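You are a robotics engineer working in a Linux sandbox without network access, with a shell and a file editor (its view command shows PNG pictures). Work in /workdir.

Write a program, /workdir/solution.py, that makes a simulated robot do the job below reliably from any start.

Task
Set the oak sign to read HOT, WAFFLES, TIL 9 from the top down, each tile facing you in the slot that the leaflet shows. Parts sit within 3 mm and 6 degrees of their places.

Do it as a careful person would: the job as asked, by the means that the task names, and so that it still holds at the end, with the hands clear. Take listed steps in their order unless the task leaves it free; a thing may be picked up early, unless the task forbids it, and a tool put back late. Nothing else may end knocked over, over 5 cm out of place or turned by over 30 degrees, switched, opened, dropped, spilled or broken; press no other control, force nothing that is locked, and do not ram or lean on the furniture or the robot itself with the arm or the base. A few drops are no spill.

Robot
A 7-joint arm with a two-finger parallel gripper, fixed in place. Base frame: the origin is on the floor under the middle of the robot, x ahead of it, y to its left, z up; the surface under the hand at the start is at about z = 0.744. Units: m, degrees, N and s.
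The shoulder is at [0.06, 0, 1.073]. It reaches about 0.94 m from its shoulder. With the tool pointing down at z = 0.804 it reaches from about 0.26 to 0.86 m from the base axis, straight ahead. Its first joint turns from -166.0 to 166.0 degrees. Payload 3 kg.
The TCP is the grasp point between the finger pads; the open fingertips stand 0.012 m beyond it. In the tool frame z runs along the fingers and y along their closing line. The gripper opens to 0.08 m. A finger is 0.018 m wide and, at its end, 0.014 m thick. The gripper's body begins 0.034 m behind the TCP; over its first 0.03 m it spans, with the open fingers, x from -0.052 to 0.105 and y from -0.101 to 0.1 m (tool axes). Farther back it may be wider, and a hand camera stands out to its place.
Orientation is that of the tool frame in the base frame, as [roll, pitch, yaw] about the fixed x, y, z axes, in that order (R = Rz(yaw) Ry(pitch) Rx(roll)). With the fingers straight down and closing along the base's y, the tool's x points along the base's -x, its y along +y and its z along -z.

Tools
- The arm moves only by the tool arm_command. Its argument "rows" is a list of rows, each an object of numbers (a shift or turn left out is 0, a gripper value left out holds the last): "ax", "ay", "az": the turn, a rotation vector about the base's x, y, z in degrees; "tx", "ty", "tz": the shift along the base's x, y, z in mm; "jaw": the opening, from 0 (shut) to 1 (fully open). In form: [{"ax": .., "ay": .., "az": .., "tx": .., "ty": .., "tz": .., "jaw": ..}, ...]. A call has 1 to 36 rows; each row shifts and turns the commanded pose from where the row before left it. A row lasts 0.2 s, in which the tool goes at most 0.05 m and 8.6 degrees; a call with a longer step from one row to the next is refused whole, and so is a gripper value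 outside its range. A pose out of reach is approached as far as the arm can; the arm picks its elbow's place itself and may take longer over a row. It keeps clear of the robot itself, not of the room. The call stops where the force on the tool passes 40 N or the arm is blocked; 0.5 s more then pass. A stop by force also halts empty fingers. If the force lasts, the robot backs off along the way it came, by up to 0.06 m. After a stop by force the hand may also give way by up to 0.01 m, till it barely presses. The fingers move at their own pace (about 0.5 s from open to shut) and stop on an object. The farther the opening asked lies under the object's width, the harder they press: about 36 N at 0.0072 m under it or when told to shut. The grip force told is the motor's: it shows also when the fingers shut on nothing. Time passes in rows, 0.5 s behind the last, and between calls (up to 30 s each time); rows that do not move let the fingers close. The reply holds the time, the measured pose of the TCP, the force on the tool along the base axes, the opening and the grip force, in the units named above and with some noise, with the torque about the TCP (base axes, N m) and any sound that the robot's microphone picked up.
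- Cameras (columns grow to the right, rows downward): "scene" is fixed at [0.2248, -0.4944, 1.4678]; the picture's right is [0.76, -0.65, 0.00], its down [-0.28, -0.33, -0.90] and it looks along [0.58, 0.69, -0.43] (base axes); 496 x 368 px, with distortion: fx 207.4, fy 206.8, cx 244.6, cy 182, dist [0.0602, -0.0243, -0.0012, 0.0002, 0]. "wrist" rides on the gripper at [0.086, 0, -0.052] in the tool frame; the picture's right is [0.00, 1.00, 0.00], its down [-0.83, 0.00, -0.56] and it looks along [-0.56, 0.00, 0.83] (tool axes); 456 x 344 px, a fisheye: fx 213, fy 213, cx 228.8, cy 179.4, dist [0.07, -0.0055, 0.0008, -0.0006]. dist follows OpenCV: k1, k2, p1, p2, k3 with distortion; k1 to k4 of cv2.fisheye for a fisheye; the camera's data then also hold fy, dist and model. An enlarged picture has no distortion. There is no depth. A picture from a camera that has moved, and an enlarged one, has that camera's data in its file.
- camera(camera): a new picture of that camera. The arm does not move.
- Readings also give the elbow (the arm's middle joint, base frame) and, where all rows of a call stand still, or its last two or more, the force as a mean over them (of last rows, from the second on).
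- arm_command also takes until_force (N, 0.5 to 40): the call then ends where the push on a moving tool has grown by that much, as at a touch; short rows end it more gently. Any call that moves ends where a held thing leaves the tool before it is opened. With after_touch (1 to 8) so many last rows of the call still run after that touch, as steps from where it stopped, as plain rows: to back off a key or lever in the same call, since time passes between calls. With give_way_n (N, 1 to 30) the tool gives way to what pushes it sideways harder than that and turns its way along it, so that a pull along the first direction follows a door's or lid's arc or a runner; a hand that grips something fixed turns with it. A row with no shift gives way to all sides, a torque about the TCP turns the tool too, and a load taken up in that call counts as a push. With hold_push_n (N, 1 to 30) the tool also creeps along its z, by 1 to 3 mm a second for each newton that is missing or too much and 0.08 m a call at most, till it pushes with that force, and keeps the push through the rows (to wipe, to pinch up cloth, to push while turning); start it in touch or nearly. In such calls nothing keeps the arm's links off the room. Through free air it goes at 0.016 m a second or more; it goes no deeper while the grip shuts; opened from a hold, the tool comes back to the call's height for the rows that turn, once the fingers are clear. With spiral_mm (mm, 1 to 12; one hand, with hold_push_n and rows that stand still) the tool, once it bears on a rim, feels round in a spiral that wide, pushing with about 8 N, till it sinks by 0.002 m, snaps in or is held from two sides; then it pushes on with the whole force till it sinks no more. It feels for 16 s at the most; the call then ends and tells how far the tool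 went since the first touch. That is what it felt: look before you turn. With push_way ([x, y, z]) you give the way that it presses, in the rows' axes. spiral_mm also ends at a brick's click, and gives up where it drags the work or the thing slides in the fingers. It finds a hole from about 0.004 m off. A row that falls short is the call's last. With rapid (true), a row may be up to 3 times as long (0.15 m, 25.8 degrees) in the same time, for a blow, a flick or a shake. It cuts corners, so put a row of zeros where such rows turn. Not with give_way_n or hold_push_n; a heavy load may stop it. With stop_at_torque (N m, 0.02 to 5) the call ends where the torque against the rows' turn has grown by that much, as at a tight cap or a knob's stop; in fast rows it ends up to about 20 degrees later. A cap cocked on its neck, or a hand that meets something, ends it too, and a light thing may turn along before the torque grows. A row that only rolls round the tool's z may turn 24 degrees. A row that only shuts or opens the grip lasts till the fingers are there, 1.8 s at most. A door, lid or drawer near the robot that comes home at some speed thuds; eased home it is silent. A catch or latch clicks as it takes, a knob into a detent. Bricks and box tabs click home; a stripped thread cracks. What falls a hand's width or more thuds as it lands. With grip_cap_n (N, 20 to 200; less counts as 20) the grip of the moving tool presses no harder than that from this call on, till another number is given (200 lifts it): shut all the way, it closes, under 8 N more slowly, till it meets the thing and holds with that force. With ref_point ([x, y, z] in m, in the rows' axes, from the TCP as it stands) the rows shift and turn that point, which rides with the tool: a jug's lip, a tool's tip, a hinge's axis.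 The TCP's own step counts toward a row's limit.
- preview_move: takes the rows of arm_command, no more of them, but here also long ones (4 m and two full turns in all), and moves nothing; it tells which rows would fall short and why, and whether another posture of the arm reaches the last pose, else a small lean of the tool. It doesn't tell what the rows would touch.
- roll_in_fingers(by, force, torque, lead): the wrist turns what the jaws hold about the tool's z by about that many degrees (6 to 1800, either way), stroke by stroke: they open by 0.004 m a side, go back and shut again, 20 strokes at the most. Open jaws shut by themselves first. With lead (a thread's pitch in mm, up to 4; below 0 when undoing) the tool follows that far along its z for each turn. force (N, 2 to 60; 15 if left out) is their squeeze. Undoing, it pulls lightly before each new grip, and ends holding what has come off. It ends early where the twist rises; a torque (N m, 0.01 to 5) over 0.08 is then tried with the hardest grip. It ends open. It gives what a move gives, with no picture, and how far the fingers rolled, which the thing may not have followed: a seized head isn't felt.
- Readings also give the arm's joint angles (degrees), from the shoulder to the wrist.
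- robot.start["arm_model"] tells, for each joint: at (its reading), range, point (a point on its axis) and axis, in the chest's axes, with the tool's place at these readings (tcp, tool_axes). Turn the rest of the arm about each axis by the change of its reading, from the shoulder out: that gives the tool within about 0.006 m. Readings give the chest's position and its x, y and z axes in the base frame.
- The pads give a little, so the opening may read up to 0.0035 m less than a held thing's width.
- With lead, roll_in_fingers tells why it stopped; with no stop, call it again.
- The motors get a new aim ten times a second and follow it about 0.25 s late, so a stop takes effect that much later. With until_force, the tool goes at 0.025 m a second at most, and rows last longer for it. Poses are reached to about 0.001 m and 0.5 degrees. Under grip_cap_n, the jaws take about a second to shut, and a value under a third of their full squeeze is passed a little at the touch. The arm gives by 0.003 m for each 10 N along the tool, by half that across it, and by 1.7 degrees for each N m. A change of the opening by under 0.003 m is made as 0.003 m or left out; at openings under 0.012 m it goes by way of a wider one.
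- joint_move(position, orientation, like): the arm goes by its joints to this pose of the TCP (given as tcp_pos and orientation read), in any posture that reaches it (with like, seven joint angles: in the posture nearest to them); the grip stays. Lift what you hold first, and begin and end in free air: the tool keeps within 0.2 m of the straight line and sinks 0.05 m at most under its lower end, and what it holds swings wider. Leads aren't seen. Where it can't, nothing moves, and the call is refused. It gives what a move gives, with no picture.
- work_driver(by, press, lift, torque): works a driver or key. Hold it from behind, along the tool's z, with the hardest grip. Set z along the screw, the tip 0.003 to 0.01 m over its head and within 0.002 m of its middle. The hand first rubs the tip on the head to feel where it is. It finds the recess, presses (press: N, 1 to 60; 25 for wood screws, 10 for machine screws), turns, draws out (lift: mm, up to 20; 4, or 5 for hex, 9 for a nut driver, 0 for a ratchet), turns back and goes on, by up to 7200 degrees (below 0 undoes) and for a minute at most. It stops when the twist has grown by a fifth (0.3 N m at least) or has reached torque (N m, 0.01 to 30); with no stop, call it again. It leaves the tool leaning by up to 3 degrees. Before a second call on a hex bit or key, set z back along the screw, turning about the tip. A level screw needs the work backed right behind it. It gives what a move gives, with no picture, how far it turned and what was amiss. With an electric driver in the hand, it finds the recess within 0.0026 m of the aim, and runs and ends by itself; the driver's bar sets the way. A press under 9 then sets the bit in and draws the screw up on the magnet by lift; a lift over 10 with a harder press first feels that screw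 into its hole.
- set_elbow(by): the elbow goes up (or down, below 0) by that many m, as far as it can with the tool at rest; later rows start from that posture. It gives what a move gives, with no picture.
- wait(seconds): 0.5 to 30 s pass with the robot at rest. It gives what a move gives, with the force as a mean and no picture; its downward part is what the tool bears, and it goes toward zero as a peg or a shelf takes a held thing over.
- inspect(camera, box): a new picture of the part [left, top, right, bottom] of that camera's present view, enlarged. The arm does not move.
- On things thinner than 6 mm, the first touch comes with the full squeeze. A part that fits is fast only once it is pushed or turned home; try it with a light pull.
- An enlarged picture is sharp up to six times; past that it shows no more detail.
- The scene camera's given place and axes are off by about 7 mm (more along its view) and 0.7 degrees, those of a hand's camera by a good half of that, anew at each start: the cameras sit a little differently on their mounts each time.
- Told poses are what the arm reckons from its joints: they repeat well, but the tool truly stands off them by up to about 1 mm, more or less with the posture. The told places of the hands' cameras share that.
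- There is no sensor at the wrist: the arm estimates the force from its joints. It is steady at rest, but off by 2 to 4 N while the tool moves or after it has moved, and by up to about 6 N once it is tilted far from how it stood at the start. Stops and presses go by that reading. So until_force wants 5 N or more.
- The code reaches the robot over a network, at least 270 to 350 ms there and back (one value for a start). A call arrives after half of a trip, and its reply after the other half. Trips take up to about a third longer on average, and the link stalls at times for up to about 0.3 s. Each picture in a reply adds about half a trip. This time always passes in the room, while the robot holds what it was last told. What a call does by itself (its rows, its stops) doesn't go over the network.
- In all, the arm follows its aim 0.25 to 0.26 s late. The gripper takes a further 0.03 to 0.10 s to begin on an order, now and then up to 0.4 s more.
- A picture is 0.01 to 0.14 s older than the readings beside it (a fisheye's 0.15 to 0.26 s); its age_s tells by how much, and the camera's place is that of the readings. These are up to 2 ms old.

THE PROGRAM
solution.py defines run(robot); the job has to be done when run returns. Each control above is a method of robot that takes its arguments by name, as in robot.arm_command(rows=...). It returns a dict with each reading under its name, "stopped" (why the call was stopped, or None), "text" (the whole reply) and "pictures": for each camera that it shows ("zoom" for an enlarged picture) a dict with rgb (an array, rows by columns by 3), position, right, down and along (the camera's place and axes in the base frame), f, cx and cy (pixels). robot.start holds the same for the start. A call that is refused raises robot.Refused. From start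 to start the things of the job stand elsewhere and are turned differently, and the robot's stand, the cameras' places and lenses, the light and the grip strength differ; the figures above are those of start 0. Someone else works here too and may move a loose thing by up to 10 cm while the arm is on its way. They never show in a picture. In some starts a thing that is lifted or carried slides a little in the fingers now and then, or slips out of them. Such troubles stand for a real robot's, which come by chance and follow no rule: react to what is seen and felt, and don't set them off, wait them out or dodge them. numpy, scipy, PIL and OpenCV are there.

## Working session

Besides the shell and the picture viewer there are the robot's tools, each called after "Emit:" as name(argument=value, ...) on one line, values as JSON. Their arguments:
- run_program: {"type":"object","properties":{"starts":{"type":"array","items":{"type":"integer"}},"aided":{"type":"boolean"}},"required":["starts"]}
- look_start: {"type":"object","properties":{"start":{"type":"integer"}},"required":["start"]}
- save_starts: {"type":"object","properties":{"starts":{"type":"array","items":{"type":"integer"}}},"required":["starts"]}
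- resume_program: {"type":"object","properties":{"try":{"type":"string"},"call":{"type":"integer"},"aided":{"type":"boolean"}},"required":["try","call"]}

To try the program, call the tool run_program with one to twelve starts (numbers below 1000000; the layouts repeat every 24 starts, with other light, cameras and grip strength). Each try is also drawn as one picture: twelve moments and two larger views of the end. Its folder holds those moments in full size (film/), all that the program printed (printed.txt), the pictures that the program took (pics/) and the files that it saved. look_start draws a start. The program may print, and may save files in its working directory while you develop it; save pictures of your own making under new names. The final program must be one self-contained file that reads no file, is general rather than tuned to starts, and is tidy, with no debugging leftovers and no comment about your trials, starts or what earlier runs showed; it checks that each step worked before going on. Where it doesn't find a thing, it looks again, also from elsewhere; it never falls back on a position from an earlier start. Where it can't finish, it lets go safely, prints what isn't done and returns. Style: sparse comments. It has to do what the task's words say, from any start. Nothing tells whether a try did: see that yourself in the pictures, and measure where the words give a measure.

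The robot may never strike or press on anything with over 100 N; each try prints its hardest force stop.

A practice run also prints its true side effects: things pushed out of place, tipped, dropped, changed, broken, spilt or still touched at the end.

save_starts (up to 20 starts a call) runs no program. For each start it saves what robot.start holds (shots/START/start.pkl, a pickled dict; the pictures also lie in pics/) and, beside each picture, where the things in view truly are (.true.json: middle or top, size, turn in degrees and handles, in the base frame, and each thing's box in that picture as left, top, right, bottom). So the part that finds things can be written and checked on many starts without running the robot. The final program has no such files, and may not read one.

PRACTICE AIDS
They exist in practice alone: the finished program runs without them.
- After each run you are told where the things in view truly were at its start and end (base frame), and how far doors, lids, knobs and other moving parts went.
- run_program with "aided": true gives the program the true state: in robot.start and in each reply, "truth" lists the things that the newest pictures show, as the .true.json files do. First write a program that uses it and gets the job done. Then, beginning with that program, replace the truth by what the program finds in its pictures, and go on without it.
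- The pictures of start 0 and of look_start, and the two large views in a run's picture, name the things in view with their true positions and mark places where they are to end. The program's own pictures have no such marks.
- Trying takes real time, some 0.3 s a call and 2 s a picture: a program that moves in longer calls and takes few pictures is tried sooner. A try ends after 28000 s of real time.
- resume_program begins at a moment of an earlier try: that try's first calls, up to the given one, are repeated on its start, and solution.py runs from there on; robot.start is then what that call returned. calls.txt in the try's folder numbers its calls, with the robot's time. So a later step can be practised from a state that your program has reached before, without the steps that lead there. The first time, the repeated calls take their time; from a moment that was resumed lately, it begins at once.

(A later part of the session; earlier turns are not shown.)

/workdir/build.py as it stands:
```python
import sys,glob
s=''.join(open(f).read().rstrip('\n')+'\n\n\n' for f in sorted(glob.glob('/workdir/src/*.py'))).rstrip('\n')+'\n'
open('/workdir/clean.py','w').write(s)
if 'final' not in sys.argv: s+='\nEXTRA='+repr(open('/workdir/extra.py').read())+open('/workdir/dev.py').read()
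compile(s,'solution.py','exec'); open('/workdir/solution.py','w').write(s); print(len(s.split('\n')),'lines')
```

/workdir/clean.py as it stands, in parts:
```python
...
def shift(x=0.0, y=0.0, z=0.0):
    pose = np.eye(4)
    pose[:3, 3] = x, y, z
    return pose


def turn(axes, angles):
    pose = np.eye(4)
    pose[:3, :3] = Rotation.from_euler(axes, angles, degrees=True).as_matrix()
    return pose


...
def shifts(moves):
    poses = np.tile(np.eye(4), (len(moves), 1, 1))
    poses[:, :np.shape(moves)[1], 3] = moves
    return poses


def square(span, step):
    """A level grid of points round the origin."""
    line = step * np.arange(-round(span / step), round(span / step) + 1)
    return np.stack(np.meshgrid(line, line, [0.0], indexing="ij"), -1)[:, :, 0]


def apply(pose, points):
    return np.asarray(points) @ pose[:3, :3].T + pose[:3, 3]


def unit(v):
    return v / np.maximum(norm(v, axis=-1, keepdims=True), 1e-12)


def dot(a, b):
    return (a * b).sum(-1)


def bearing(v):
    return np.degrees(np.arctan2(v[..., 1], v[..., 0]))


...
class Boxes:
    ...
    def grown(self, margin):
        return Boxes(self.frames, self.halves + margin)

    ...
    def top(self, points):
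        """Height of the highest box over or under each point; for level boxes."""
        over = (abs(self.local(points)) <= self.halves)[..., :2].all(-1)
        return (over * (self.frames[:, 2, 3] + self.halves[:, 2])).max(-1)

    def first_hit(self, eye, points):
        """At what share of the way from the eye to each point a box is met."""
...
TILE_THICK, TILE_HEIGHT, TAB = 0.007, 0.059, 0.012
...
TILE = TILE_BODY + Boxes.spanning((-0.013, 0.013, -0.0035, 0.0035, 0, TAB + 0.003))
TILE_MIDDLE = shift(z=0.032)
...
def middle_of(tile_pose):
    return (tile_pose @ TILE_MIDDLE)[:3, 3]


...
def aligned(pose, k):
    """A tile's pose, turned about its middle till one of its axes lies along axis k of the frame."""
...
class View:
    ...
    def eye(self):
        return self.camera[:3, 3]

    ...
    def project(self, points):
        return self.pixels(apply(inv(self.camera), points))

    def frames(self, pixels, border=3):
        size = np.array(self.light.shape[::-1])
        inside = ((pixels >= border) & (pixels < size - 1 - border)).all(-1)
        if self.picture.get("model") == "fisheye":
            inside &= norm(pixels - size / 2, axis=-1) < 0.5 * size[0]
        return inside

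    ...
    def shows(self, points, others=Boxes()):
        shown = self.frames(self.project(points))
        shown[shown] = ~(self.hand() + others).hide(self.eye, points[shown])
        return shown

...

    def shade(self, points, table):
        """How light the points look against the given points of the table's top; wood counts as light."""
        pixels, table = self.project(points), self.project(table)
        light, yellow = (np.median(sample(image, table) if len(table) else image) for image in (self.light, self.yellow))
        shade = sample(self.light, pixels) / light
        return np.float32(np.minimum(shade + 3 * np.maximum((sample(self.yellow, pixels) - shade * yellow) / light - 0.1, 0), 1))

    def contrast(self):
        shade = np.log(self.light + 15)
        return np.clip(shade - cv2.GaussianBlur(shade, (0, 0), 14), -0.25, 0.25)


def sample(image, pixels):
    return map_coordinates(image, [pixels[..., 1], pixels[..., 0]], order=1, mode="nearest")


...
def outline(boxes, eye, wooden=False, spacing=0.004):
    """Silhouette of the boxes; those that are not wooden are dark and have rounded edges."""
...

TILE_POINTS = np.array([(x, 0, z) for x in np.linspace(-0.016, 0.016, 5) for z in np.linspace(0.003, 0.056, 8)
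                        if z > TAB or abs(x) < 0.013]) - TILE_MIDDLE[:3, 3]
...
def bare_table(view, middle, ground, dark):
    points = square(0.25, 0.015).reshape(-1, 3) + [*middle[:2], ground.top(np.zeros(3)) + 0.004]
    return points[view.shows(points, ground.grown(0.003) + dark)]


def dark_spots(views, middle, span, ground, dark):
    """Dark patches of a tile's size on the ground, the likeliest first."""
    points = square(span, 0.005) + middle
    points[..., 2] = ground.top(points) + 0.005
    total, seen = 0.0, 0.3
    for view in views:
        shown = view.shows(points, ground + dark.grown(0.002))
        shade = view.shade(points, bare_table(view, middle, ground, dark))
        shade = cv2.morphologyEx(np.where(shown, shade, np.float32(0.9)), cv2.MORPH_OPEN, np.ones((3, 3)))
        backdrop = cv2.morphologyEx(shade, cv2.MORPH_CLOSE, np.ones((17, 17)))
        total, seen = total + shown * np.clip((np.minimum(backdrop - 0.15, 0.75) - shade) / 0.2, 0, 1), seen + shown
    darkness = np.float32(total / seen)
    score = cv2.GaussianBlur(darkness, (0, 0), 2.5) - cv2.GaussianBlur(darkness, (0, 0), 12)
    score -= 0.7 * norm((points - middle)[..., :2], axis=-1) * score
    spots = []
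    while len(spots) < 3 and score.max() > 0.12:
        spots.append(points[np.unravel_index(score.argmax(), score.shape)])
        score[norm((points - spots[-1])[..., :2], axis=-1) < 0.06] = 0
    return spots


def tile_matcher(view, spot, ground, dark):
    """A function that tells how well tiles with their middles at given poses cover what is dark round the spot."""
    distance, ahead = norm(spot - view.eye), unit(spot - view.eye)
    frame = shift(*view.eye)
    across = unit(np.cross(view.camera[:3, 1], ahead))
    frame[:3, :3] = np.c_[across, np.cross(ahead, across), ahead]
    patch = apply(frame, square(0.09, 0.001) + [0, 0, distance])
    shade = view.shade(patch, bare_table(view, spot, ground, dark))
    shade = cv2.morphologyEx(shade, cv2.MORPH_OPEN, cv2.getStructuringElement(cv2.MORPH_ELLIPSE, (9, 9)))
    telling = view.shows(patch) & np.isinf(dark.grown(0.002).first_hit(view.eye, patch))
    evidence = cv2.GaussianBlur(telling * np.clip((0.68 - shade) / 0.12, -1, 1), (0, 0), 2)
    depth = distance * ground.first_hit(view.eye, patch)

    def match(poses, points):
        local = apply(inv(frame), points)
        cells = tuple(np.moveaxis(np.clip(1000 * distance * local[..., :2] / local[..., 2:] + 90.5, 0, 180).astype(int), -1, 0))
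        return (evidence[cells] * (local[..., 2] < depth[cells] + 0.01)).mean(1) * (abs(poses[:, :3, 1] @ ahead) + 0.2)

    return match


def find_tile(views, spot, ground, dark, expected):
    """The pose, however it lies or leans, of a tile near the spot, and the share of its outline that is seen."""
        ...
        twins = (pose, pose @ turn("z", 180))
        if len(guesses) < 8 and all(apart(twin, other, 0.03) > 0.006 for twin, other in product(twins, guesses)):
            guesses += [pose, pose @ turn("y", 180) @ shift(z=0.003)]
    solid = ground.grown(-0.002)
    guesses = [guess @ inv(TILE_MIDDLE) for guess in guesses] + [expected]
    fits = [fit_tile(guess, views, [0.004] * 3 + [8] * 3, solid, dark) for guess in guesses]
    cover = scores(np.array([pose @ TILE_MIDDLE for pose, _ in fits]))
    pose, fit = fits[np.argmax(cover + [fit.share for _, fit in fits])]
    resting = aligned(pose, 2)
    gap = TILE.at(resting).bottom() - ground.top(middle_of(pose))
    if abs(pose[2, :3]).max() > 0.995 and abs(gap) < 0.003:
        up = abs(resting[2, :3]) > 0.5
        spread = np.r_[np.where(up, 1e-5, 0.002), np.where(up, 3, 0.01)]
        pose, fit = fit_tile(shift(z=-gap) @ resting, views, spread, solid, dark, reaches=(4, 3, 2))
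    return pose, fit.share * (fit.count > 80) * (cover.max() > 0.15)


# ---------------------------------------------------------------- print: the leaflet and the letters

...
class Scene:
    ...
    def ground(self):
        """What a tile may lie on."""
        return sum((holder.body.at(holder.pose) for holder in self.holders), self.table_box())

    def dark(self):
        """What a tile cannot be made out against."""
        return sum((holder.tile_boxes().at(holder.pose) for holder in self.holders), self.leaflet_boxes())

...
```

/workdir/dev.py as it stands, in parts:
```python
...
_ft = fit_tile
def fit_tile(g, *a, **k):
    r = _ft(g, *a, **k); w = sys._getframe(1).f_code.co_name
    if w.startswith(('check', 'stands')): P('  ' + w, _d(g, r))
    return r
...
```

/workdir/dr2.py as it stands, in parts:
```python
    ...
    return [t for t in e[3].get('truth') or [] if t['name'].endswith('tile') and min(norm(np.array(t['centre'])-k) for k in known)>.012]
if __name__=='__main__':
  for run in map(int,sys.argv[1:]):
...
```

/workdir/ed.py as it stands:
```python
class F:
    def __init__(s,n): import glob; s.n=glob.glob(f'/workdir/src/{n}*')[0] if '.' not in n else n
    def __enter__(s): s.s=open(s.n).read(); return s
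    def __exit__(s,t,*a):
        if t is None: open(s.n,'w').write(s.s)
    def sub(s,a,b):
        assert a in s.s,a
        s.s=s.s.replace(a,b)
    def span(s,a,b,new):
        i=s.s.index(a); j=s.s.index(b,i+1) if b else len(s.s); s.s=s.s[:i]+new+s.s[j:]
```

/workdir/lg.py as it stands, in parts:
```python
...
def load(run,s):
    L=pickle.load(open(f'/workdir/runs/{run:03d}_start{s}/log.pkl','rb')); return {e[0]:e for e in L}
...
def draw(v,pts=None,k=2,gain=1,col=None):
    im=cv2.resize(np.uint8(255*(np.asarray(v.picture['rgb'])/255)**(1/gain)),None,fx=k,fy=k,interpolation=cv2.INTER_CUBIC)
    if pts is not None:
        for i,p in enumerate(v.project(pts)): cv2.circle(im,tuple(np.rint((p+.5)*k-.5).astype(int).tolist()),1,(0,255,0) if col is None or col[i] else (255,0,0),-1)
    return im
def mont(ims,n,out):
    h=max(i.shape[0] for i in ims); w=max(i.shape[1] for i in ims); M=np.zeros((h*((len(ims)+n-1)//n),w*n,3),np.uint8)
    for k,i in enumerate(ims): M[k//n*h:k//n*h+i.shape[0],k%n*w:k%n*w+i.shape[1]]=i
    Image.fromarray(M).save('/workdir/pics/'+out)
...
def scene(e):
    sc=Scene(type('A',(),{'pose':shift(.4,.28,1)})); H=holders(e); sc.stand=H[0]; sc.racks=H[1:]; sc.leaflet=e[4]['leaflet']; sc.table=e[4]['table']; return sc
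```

```bash
cd /workdir && rm ds/18_* ds/16_* ds/17_* && cat > p2.py <<'EOF'
from ed import F
with F('b') as f:
    f.span("    def shade(self, points, table):","    def contrast(self):",'''    def shade(self, table):
        """How light the picture is against the given points of the table's top; wood counts as light."""
        table = self.project(table)
        light, yellow = (np.median(sample(image, table) if len(table) else image) for image in (self.light, self.yellow))
        shade = self.light / light
        return np.float32(np.minimum(shade + 3 * np.maximum((self.yellow - shade * yellow) / light - 0.1, 0), 1))

''')
    f.sub("shade = view.shade(patch, bare_table(view, spot, ground, dark))","shade = sample(view.shade(bare_table(view, spot, ground, dark)), view.project(patch))")
    f.span("def dark_spots(","def tile_matcher(",'''def dark_spots(views, middle, span, ground, dark):
    """Spots just over the ground that look dark from all sides for no known reason, the likeliest first."""
    points = square(span, 0.004) + middle
    points[..., 2] = ground.top(points)
    points = points[:, :, None] + np.outer(np.arange(0.005, 0.05, 0.008), [0, 0, 1])
    looks = []
    for view in views:
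        shade = cv2.morphologyEx(view.shade(bare_table(view, middle, ground, dark)), cv2.MORPH_OPEN, np.ones((Q[0], Q[0])))
        backdrop = cv2.morphologyEx(shade, cv2.MORPH_CLOSE, np.ones((45, 45)))
        pixels = view.project(points)
        looks.append(sample(np.clip((Q[1] * backdrop - shade) / 0.1, -Q[2], 1), pixels) * view.frames(pixels))
    some = (np.array(looks) > 0).sum(0) > 1
    total, seen = 0.0, 1.0
    for view, look in zip(views, looks):
        telling = view.shows(points[some], ground) & np.isinf(dark.grown(0.002).first_hit(view.eye, points[some]))
        total, seen = total + telling * look[some], seen + telling
    darkness = np.zeros(some.shape, np.float32)
    darkness[some] = np.maximum(total / seen - Q[3], 0)
    darkness = darkness.sum(2)
    score = cv2.GaussianBlur(darkness, (0, 0), 3) - Q[4] * cv2.GaussianBlur(darkness, (0, 0), Q[5])
    score /= 1 + (norm((points[:, :, 0] - middle)[..., :2], axis=-1) / 0.15) ** 2
    spots = []
    while len(spots) < 4 and score.max() > 0.005:
        spots.append(points[np.unravel_index(score.argmax(), score.shape)][1])
        SC.append(score.max())
        score[norm((points[:, :, 0] - spots[-1])[..., :2], axis=-1) < 0.05] = 0
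    return spots


Q = [3, 0.75, 1, 0.3, 1, 12]
SC = []


''')
EOF
python p2.py; python build.py; cat > t9.py <<'EOF'
from lg import *
import sys
D=[]
for f in sorted(glob.glob('ds/*.pkl')): D+=[d for d in pickle.load(open(f,'rb'))[0] if d['fresh']]
def ev(verbose=False):
    ranks=[]
    for d in D:
        sc=scene(d['es'][-1]); V=[view(e) for e in d['es']]; near=middle_of(d['last'])
        C=np.array([t['centre'] for t in d['truth']]); c=C[norm((C-near)[:,:2],axis=1).argmin()]
        if norm((c-near)[:2])>.24: continue
        clean.SC.clear(); t0=time.time(); S=dark_spots(V,near,.25,sc.ground(),sc.dark())
        lab=['T' if norm((p-c)[:2])<.03 else 'o' if norm((C-p)[:,:2],axis=1).min()<.03 else '-' for p in S]
        l2=[l for l in lab if l!='o']; ranks.append(l2.index('T') if 'T' in l2 else 9)
        if verbose: print(d['id'],' '.join(f'{l}{s:.3f}' for l,s in zip(lab,clean.SC)),f'{time.time()-t0:.1f}s')
    print(clean.Q,''.join(map(str,ranks)),flush=True)
if __name__=='__main__': ev(True)
EOF
python t9.py
```

```text
1961 lines
(19, 0, 68) T1.143 -0.371 -0.307 -0.283 0.2s
(19, 0, 154) T1.318 -0.085 -0.077 -0.047 0.2s
(19, 0, 311) o0.652 T0.261 -0.227 -0.188 0.2s
(19, 0, 359) T1.404 -0.349 -0.321 -0.238 0.2s
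(19, 0, 535) o0.843 -0.295 o0.282 -0.244 0.2s
(19, 1, 49) -0.734 T0.347 -0.066 -0.019 0.2s
(19, 1, 118) o0.388 T0.370 -0.090 -0.035 0.1s
(19, 1, 202) T0.996 o0.584 -0.182 o0.088 0.1s
(19, 1, 302) T0.831 -0.711 -0.322 -0.139 0.3s
(19, 12, 102) -1.051 -0.941 -0.572 -0.407 0.1s
(19, 12, 221) T1.357 -0.212 o0.206 -0.203 0.2s
(19, 12, 393) -1.108 -0.851 -0.714 -0.404 0.2s
(19, 12, 513) T1.625 -1.045 -0.512 o0.314 0.2s
(19, 13, 50) T1.439 -0.131 -0.093 -0.015 0.1s
(19, 13, 209) T1.351 -0.387 -0.062 -0.061 0.1s
(19, 13, 332) o0.933 T0.677 -0.193 -0.132 0.2s
(19, 19, 81) T0.624 -0.172 -0.164 -0.117 0.2s
(19, 19, 228) T0.347 T0.345 -0.186 -0.137 0.2s
(19, 19, 437) T0.585 -0.277 -0.184 -0.108 0.2s
(19, 19, 547) T0.741 -0.413 -0.380 -0.293 0.2s
(19, 2, 70) T0.533 -0.061 -0.045 -0.032 0.1s
(19, 2, 170) -1.223 -0.487 T0.487 -0.171 0.1s
(19, 2, 335) -1.108 -0.938 -0.736 T0.732 0.2s
(19, 2, 501) -0.553 T0.464 -0.326 -0.299 0.2s
(19, 20, 56) T1.380 -0.109 -0.062 -0.061 0.1s
(19, 20, 172) T1.471 -0.204 o0.091 -0.047 0.1s
(19, 20, 311) T1.657 -0.265 o0.120 -0.110 0.1s
(19, 20, 472) T1.316 -0.267 -0.207 -0.195 0.2s
(19, 23, 70) T0.582 -0.361 -0.311 -0.259 0.2s
(19, 23, 185) -0.813 T0.604 -0.389 -0.194 0.1s
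(19, 23, 293) T0.892 T0.535 -0.510 -0.152 0.2s
(19, 23, 427) -0.885 -0.588 -0.536 -0.492 0.2s
(19, 25, 49) T0.599 -0.294 -0.289 -0.187 0.1s
(19, 25, 137) T0.630 -0.143 -0.126 -0.083 0.1s
(19, 25, 206) T0.907 -0.214 -0.115 -0.044 0.1s
(19, 25, 325) -0.673 -0.483 -0.422 -0.346 0.2s
(19, 25, 423) T1.556 -0.675 -0.153 -0.144 0.3s
(19, 9, 50) T0.459 -0.288 -0.235 -0.213 0.1s
(19, 9, 188) T0.678 -0.198 o0.184 -0.059 0.1s
(19, 9, 339) -0.457 -0.415 -0.369 T0.360 0.2s
(19, 9, 469) -0.543 -0.306 o0.297 -0.286 0.2s
(19, 9, 517) -0.819 -0.764 o0.755 -0.315 0.3s
(19, 9, 560) -0.604 -0.509 -0.413 -0.411 0.2s
[3, 0.75, 1, 0.3, 1, 12] 0000910009090000000002310000010900090003999
```

```bash
cd /workdir && cat > t10.py <<'EOF'
from t9 import *
ims=[]
for d in D:
    if d['id'][1:] not in eval(sys.argv[1]): continue
    sc=scene(d['es'][-1]); V=[view(e) for e in d['es']]; near=middle_of(d['last']); S=dark_spots(V,near,.25,sc.ground(),sc.dark())
    v=V[1]; im=draw(v,None,1,1)
    for k,p in enumerate(S): q=tuple(v.project(p).astype(int).tolist()); cv2.circle(im,q,12,(255,0,0)); cv2.putText(im,str(k),q,0,.4,(255,0,0))
    for t in d['truth']: cv2.circle(im,tuple(v.project(np.array(t['centre'])).astype(int).tolist()),18,(0,255,0))
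    cv2.putText(im,str(d['id']),(3,14),0,.45,(255,255,0)); ims.append(im)
mont(ims,3,'a.png')
EOF
python t10.py "[(1,49),(12,102),(12,393),(2,170),(2,335),(23,427),(9,339),(9,517),(9,560)]"
```

```text
(no output)
```

View /workdir/pics/a.png

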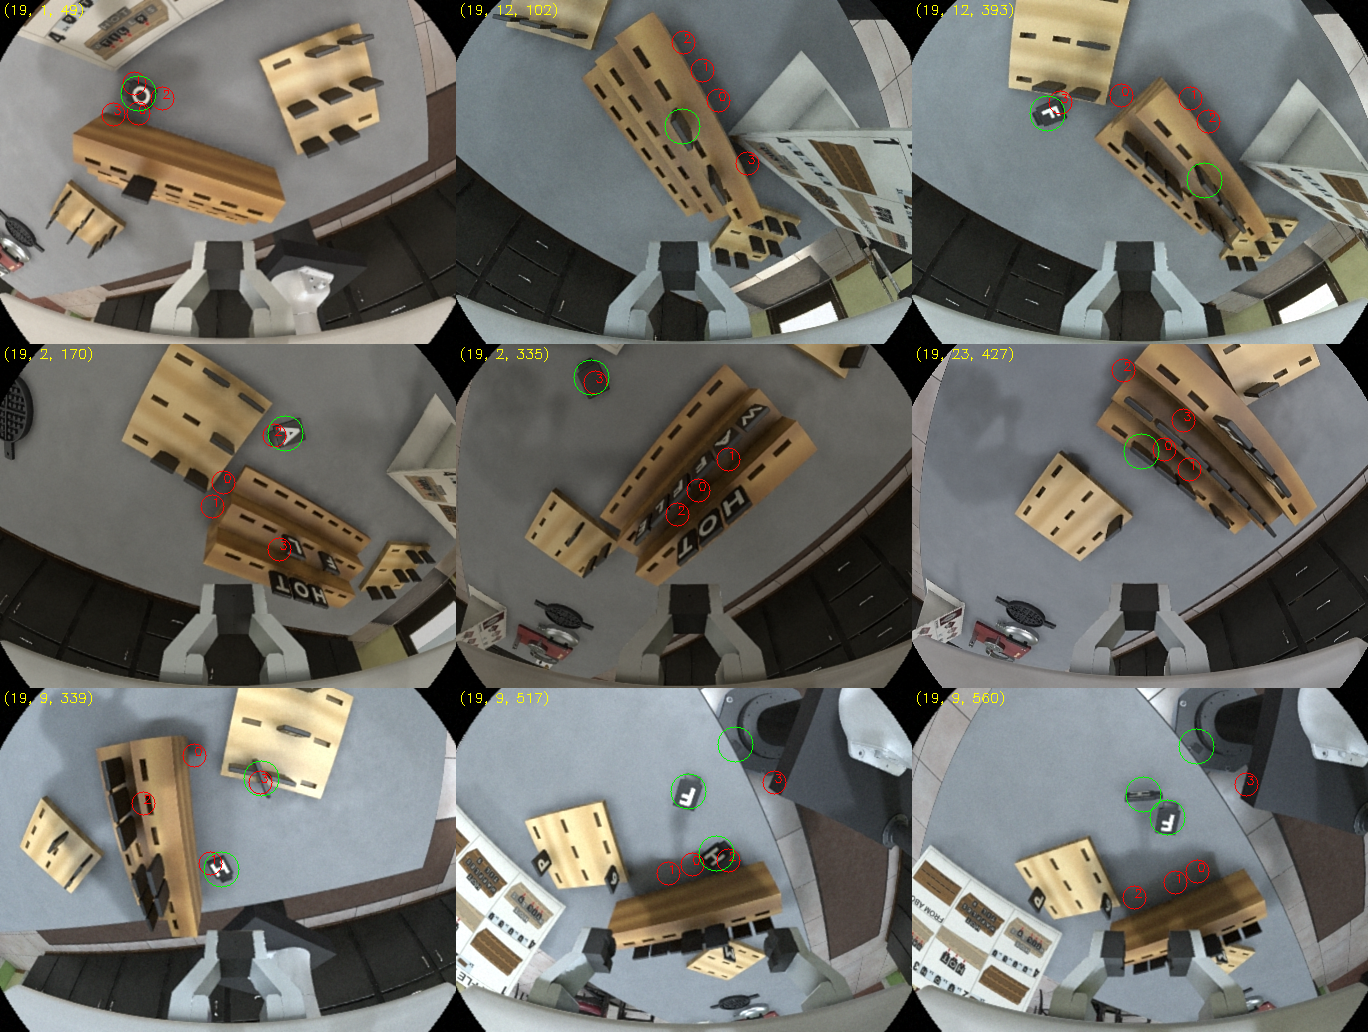

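```bash
cd /workdir && cat > t11.py <<'EOF'
from t9 import *
for q in ([5,.75,1,.3,1,12],[7,.75,1,.3,1,12],[5,.65,1,.3,1,12],[5,.7,.5,.3,1,12],[5,.7,1,.3,1.5,12],[5,.7,1,.15,1.5,12],[5,.7,1,.45,1.5,12],[5,.6,.5,.2,1.5,12],[5,.7,1,.3,2.5,12]):
    clean.Q[:]=q; ev()
EOF
cat > t12.py <<'EOF'
from lg import *
import sys,re
def cases():
    for f in sorted(glob.glob('ds/*.pkl')):
        for d in pickle.load(open(f,'rb'))[1]:
            V=[view(e) for e in d['es']]; sc=scene(d['es'][-1])
            A=sum(np.eye(3)-np.outer(v.camera[:3,2],v.camera[:3,2]) for v in V); b=sum((np.eye(3)-np.outer(v.camera[:3,2],v.camera[:3,2]))@v.eye for v in V); p=np.linalg.solve(A,b)
            t=min(d['truth'],key=lambda t:norm((t['centre']-p)[:2]))
            if norm((t['centre']-p)[:2])<.045: yield d,V,sc,t
if __name__=='__main__':
  rng=np.random.default_rng(0); n=0; S=[]
  for d,V,sc,t in cases():
    c=np.array(t['centre']); spot=c+rng.normal(0,.008,3); spot[2]=sc.ground().top(spot)+.013
    pose,share=find_tile(V,spot,sc.ground(),sc.dark(),d['last']); e=apply(pose,[0,0,.0295])-c; dt=np.degrees(np.arccos(np.clip(pose[2,2],-1,1)))-t['tilt']; n+=1
    if share<.72 or norm(e)>.002 or abs(dt)>3: print(d['id'],f'{share:.2f}',e*1000,f'tilt {t["tilt"]} {dt:.0f} z {(c[2]-sc.table)*1e3:.0f}',flush=True)
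  print(n)
EOF
(OMP_NUM_THREADS=1 python t11.py > d1.txt & OMP_NUM_THREADS=1 python t12.py > d2.txt; wait); cat d1.txt d2.txt
```

```text
[5, 0.75, 1, 0.3, 1, 12] 0010000009090000000001210000000000090003929
[7, 0.75, 1, 0.3, 1, 12] 0010000003090000000001210000000000090000029
[5, 0.65, 1, 0.3, 1, 12] 0000000003090000000101020000001000090002999
[5, 0.7, 0.5, 0.3, 1, 12] 0000000009090000000001210000000000090002999
[5, 0.7, 1, 0.3, 1.5, 12] 0000000009090000000001010000001000090001999
[5, 0.7, 1, 0.15, 1.5, 12] 0000000009090000000001210000000000090001999
[5, 0.7, 1, 0.45, 1.5, 12] 0000000009090000000001010000002000090002999
[5, 0.6, 0.5, 0.2, 1.5, 12] 0000000003020000000001030000000100090002999
[5, 0.7, 1, 0.3, 2.5, 12] 0000000009090000000001000000002000090000929
(19, 1, 318) 0.31 [  0.35   1.1  -15.9 ] tilt 90 -7 z 20
(19, 1, 331) 0.46 [ 1.58 -0.77 -2.03] tilt 90 -6 z 20
(19, 12, 109) 0.73 [-0.7  -1.06 11.11] tilt 0 180 z 122
(19, 12, 116) 0.70 [-0.51 -0.78 11.11] tilt 0 180 z 122
(19, 12, 406) 0.55 [5.2  3.74 0.52] tilt 0 73 z 122
(19, 12, 412) 0.57 [-0.78  5.72  0.4 ] tilt 0 90 z 122
(19, 13, 216) 0.24 [ 1.52  0.82 -6.19] tilt 64 32 z 25
(19, 13, 236) 0.30 [-1.1   0.7  -7.39] tilt 64 33 z 25
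(19, 13, 359) 0.22 [-1.14 -0.35 -6.41] tilt 64 6 z 25
(19, 13, 366) 0.46 [ 1.69 -1.13  8.42] tilt 90 9 z 39
(19, 20, 64) 0.29 [ 1.73 -2.34 -1.12] tilt 0 157 z 31
(19, 20, 76) 0.27 [  0.95 -19.14 -15.26] tilt 0 123 z 31
(19, 20, 319) 0.18 [35.47  6.18 -1.38] tilt 90 -0 z 5
(19, 20, 486) 0.25 [-27.41  38.77   3.83] tilt 90 -9 z 5
(19, 20, 506) 0.37 [0.47 3.74 0.12] tilt 80 5 z 14
(19, 23, 198) 0.70 [-1.27  3.63 -5.52] tilt 1 0 z 92
(19, 23, 435) 0.32 [ 2.65 11.8  -5.56] tilt 0 115 z 38
(19, 25, 144) 0.81 [0.09 0.11 2.27] tilt 0 0 z 79
(19, 25, 355) 0.66 [0.81 0.62 6.29] tilt 90 -3 z 81
(19, 25, 375) 0.43 [ 7.34 -9.56 11.9 ] tilt 90 33 z 81
(19, 9, 346) 0.29 [-12.55  12.56   4.27] tilt 90 -6 z 3
(19, 9, 358) 0.38 [-12.79  -3.96  14.24] tilt 90 -39 z 3
(19, 9, 541) 0.82 [24.38 -5.7   3.96] tilt 90 1 z 3
(19, 9, 579) 0.67 [ 47.23 -39.1   15.43] tilt 90 -0 z 3
58
```

```bash
cd /workdir && cat > t13.py <<'EOF'
from t12 import *
ims=[]; rng=np.random.default_rng(0)
for d,V,sc,t in cases():
    if d['id'][1:] not in eval(sys.argv[1]): continue
    c=np.array(t['centre']); spot=c+rng.normal(0,.008,3); spot[2]=sc.ground().top(spot)+.013
    pose,share=find_tile(V,spot,sc.ground(),sc.dark(),d['last'])
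    for v in V:
        E=outline(TILE,apply(inv(pose),v.eye),spacing=.002); x,y=v.project(c).astype(int)+200; R=int(.048*v.picture['f']/norm(c-v.eye))
        im=cv2.copyMakeBorder(draw(v,None,1,1.3),200,200,200,200,0)[y-R:y+R,x-R:x+R]; im=cv2.resize(im,(230,230),interpolation=cv2.INTER_CUBIC)
        for p in (v.project(apply(pose,E[:,:3]))+200.5-[x-R,y-R])*115/R: cv2.circle(im,tuple(p.astype(int).tolist()),0,(0,255,0))
        cv2.putText(im,f"{d['id'][1:]} {share:.2f}",(3,14),0,.45,(255,255,0)); ims.append(im)
mont(ims,6,'a.png')
EOF
python t13.py "[(1,318),(13,216),(13,366),(20,64),(20,506),(23,198),(25,355),(9,346),(12,406),(20,319)]"
```

```text
(no output)
```

View /workdir/pics/a.png

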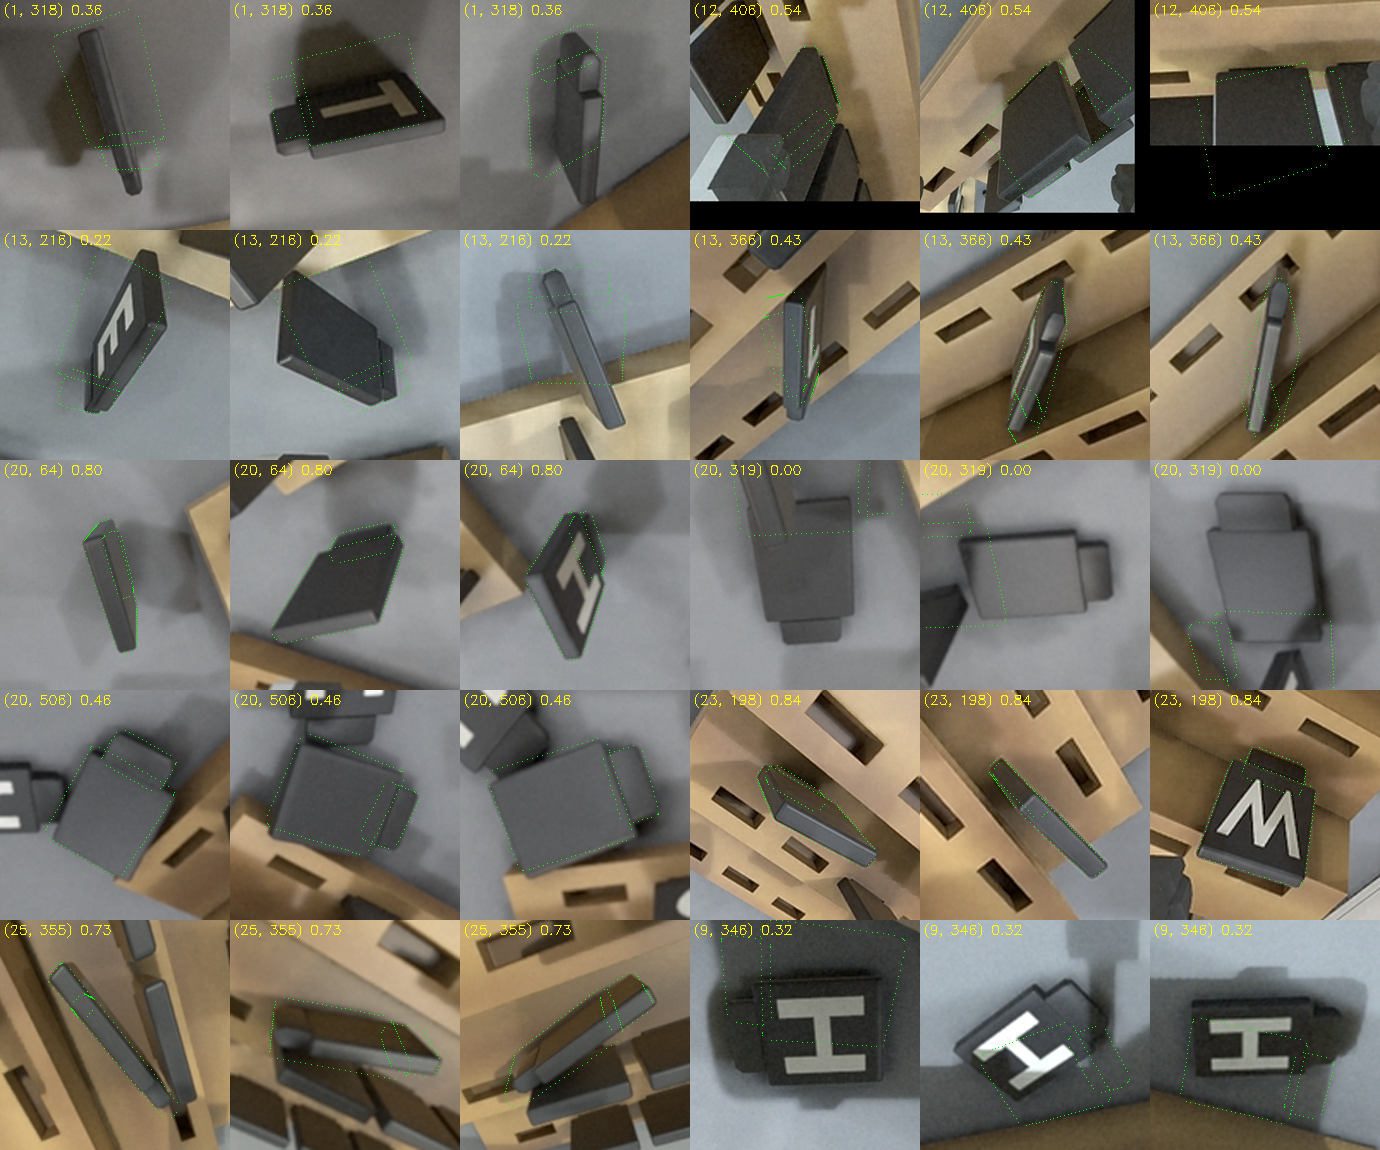

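```bash
cd /workdir && cat > p3.py <<'EOF'
from ed import F
with F('b') as f:
    f.span("TILE_POINTS = ","def fit_tile(",'''CONTOUR = [(0.0188, 0, TILE_HEIGHT), (0.0188, 0, TAB), (0.013, 0, TAB), (0.013, 0, 0)]
CONTOUR = np.r_[CONTOUR, np.multiply(CONTOUR[::-1], [-1, 1, 1])] - TILE_MIDDLE[:3, 3]
RIM = np.array([(a + (k + 0.5) / count * (b - a), (b - a) / count)  # place and length of each piece
                for a, b, count in zip(CONTOUR, np.roll(CONTOUR, -1, 0), (5, 1, 1, 3, 1, 1, 5, 4)) for k in range(count)])


''')
    f.sub("(Q[0], Q[0])","(7, 7)"); f.sub("Q[1]","0.7"); f.sub("-Q[2]","-1"); f.sub("Q[3]","0.3"); f.sub("Q[4]","1.5"); f.sub("Q[5]","12")
    f.sub("len(spots) < 4 and score.max() > 0.005","len(spots) < 5 and score.max() > 0.05")
    f.sub("        SC.append(score.max())\n","")
    f.span("Q = [3,","    resting = aligned(pose, 2)",'''def outline_matcher(view, spot, ground, dark):
    """A function that tells how much of the outlines of tiles round the spot runs along edges, and how much could."""
    distance, ahead = norm(spot - view.eye), unit(spot - view.eye)
    frame = shift(*view.eye)
    across = unit(np.cross(view.camera[:3, 1], ahead))
    frame[:3, :3] = np.c_[across, np.cross(ahead, across), ahead]
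    patch = apply(frame, square(0.09, 0.0005) + [0, 0, distance])
    image = np.log(sample(view.light + np.maximum(view.yellow, 0), view.project(patch)) + 20)
    slope = np.stack(np.gradient(cv2.GaussianBlur(image, (0, 0), 0.8) - cv2.GaussianBlur(image, (0, 0), 3)), -1)
    ways = np.rint(bearing(slope) / 22.5)[..., None] - np.arange(16)
    edges = np.float32(np.clip(norm(slope, axis=-1) / Q[0] - Q[1], 0, 1)[..., None] * np.where(ways % 16 == 0, 1, 0.6 * ((ways + 1) % 16 < 3)))
    patch = patch[::2, ::2]
    telling = view.shows(patch) & np.isinf(dark.grown(0.0015).first_hit(view.eye, patch))
    edges = cv2.dilate(edges, np.ones((2, 2)))[::2, ::2] * telling[..., None]
    depth = np.where(telling, distance * ground.first_hit(view.eye, patch) + 0.004, 0)
    near_edges = {reach: cv2.GaussianBlur(cv2.dilate(edges, np.ones((reach, reach))), (0, 0), 0.4 + reach / 5) for reach in (3, 5, 9)}

    def match(poses, reach):
        poses = np.float32(inv(frame) @ poses)
        places, pieces = np.float32(RIM.transpose(1, 0, 2))[:, None] @ poses[:, :3, :3].transpose(0, 2, 1)
        places += poses[:, None, :3, 3]
        back = poses[:, None, :3, 1]
        out = np.cross(pieces, places) * np.sign(dot(back, poses[:, None, :3, 3]))[..., None]
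        places += 0.0028 * back * np.sign(dot(out, back))[..., None]
        cells = tuple(np.moveaxis(np.clip(1000 * distance * places[..., :2] / places[..., 2:] + 90.5, 0, 180).astype(int), -1, 0))
        lengths = norm(out, axis=-1) / distance * (places[..., 2] < depth[cells])
        return dot(lengths, near_edges[reach][(*cells, np.rint(bearing(out) / 22.5).astype(int))]), lengths.sum(1)

    return match


def random_rests(spot, ground, random, count=6000):
    """Poses of a tile's middle round the spot: flat, on an edge, leaning, and anyhow."""
    def quarters():
        return 90 * random.integers(0, 4, count)

    def anyhow():
        return random.uniform(0, 360, count)

    kinds = [(quarters(), quarters()), (anyhow(), np.zeros(count)), (quarters(), anyhow()), (anyhow(), anyhow())]
    poses = shifts(spot + random.normal(0, 0.014, (4 * count, 3)))
    poses[:, :3, :3] = Rotation.from_euler("yxz", np.concatenate([np.c_[(*kind, anyhow())] for kind in kinds]), degrees=True).as_matrix()
    points = np.r_[CONTOUR, CONTOUR / 3] @ poses[:, :3, :3].transpose(0, 2, 1) + poses[:, None, :3, 3]
    heights = ground.top(square(0.12, 0.002) + spot)
    cells = np.clip(500 * (points - spot)[..., :2] + 60.5, 0, 120).astype(int)
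    poses[:, 2, 3] += (heights[cells[..., 0], cells[..., 1]] - points[..., 2]).max(1) + abs(poses[:, 2, 1]) * TILE_THICK / 2
    return poses


def find_tile(views, spot, ground, dark, expected):
    """The pose, however it lies or leans, of a tile near the spot, and the share of its outline that is seen."""
    matchers = [outline_matcher(view, spot, ground, dark) for view in views]
    random = np.random.default_rng(0)

    def scores(poses, reach):
        found, shown = np.sum([match(poses, reach) for match in matchers], axis=0)
        return found / (shown + 0.02 * len(views))

    def shaken(poses, size):
        change = shifts(random.normal(0, size, (len(poses), 3)))
        change[:, :3, :3] = Rotation.from_rotvec(random.normal(0, 45 * size, (len(poses), 3))).as_matrix()
        return poses @ change

    def best_fit(guesses):
        fits = [fit_tile(guess, views, [0.004] * 3 + [8] * 3, solid, dark) for guess in guesses]
        return max(fits, key=lambda found: found[1].share * found[1].count / (found[1].count + 30))

    poses = random_rests(spot, ground, random)
    for reach, count, sizes in ((9, 250, (4, 3, 2.5, 2)), (5, 60, (2, 1.5, 1.5, 1, 1)), (3, 20, (1, 0.7, 0.7, 0.5)), (3, 6, ())):
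        poses = poses[np.argsort(-scores(poses, reach))[:count]]
        for size in sizes:
            family = np.concatenate([poses, shaken(np.tile(poses, (24, 1, 1)), size / 1000)])
            poses = family.reshape(25, -1, 4, 4)[scores(family, reach).reshape(25, -1).argmax(0), range(count)]
    solid = ground.grown(-0.002)
    pose, _ = best_fit([*poses @ inv(TILE_MIDDLE), expected])
    pose, fit = best_fit([pose, *(pose @ shift(z=TILE_HEIGHT + z) @ turn("y", 180) for z in (0, TAB / 2, TAB))])
''')
    f.sub("fit.share * (fit.count > 80) * (cover.max() > 0.15)","fit.share * (fit.count > 80)\n\n\nQ = [0.03, 0.3]")
EOF
python p3.py; python build.py; time python t12.py
```

```text
1981 lines
(19, 1, 331) 0.72 [ 0.11  0.34 -0.77] tilt 90 0 z 20
(19, 13, 366) 0.68 [ 4.49 -3.44  1.64] tilt 90 15 z 39
(19, 20, 506) 0.49 [-0.51  0.34 -0.93] tilt 80 -1 z 14
(19, 23, 435) 0.57 [10.23  1.43  0.85] tilt 0 90 z 38
(19, 25, 144) 0.48 [ 1.12 12.17  1.98] tilt 0 90 z 79
(19, 25, 355) 0.44 [0.53 0.59 0.05] tilt 90 0 z 81
(19, 25, 375) 0.97 [-33.09 -36.54 -23.91] tilt 90 0 z 81
(19, 9, 346) 0.70 [-0.21  0.77  0.13] tilt 90 0 z 3
(19, 9, 541) 0.79 [24.57 -5.67  5.29] tilt 90 -1 z 3
58
real	1m19.658s
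user	1m34.386s
sys	0m2.975s
```

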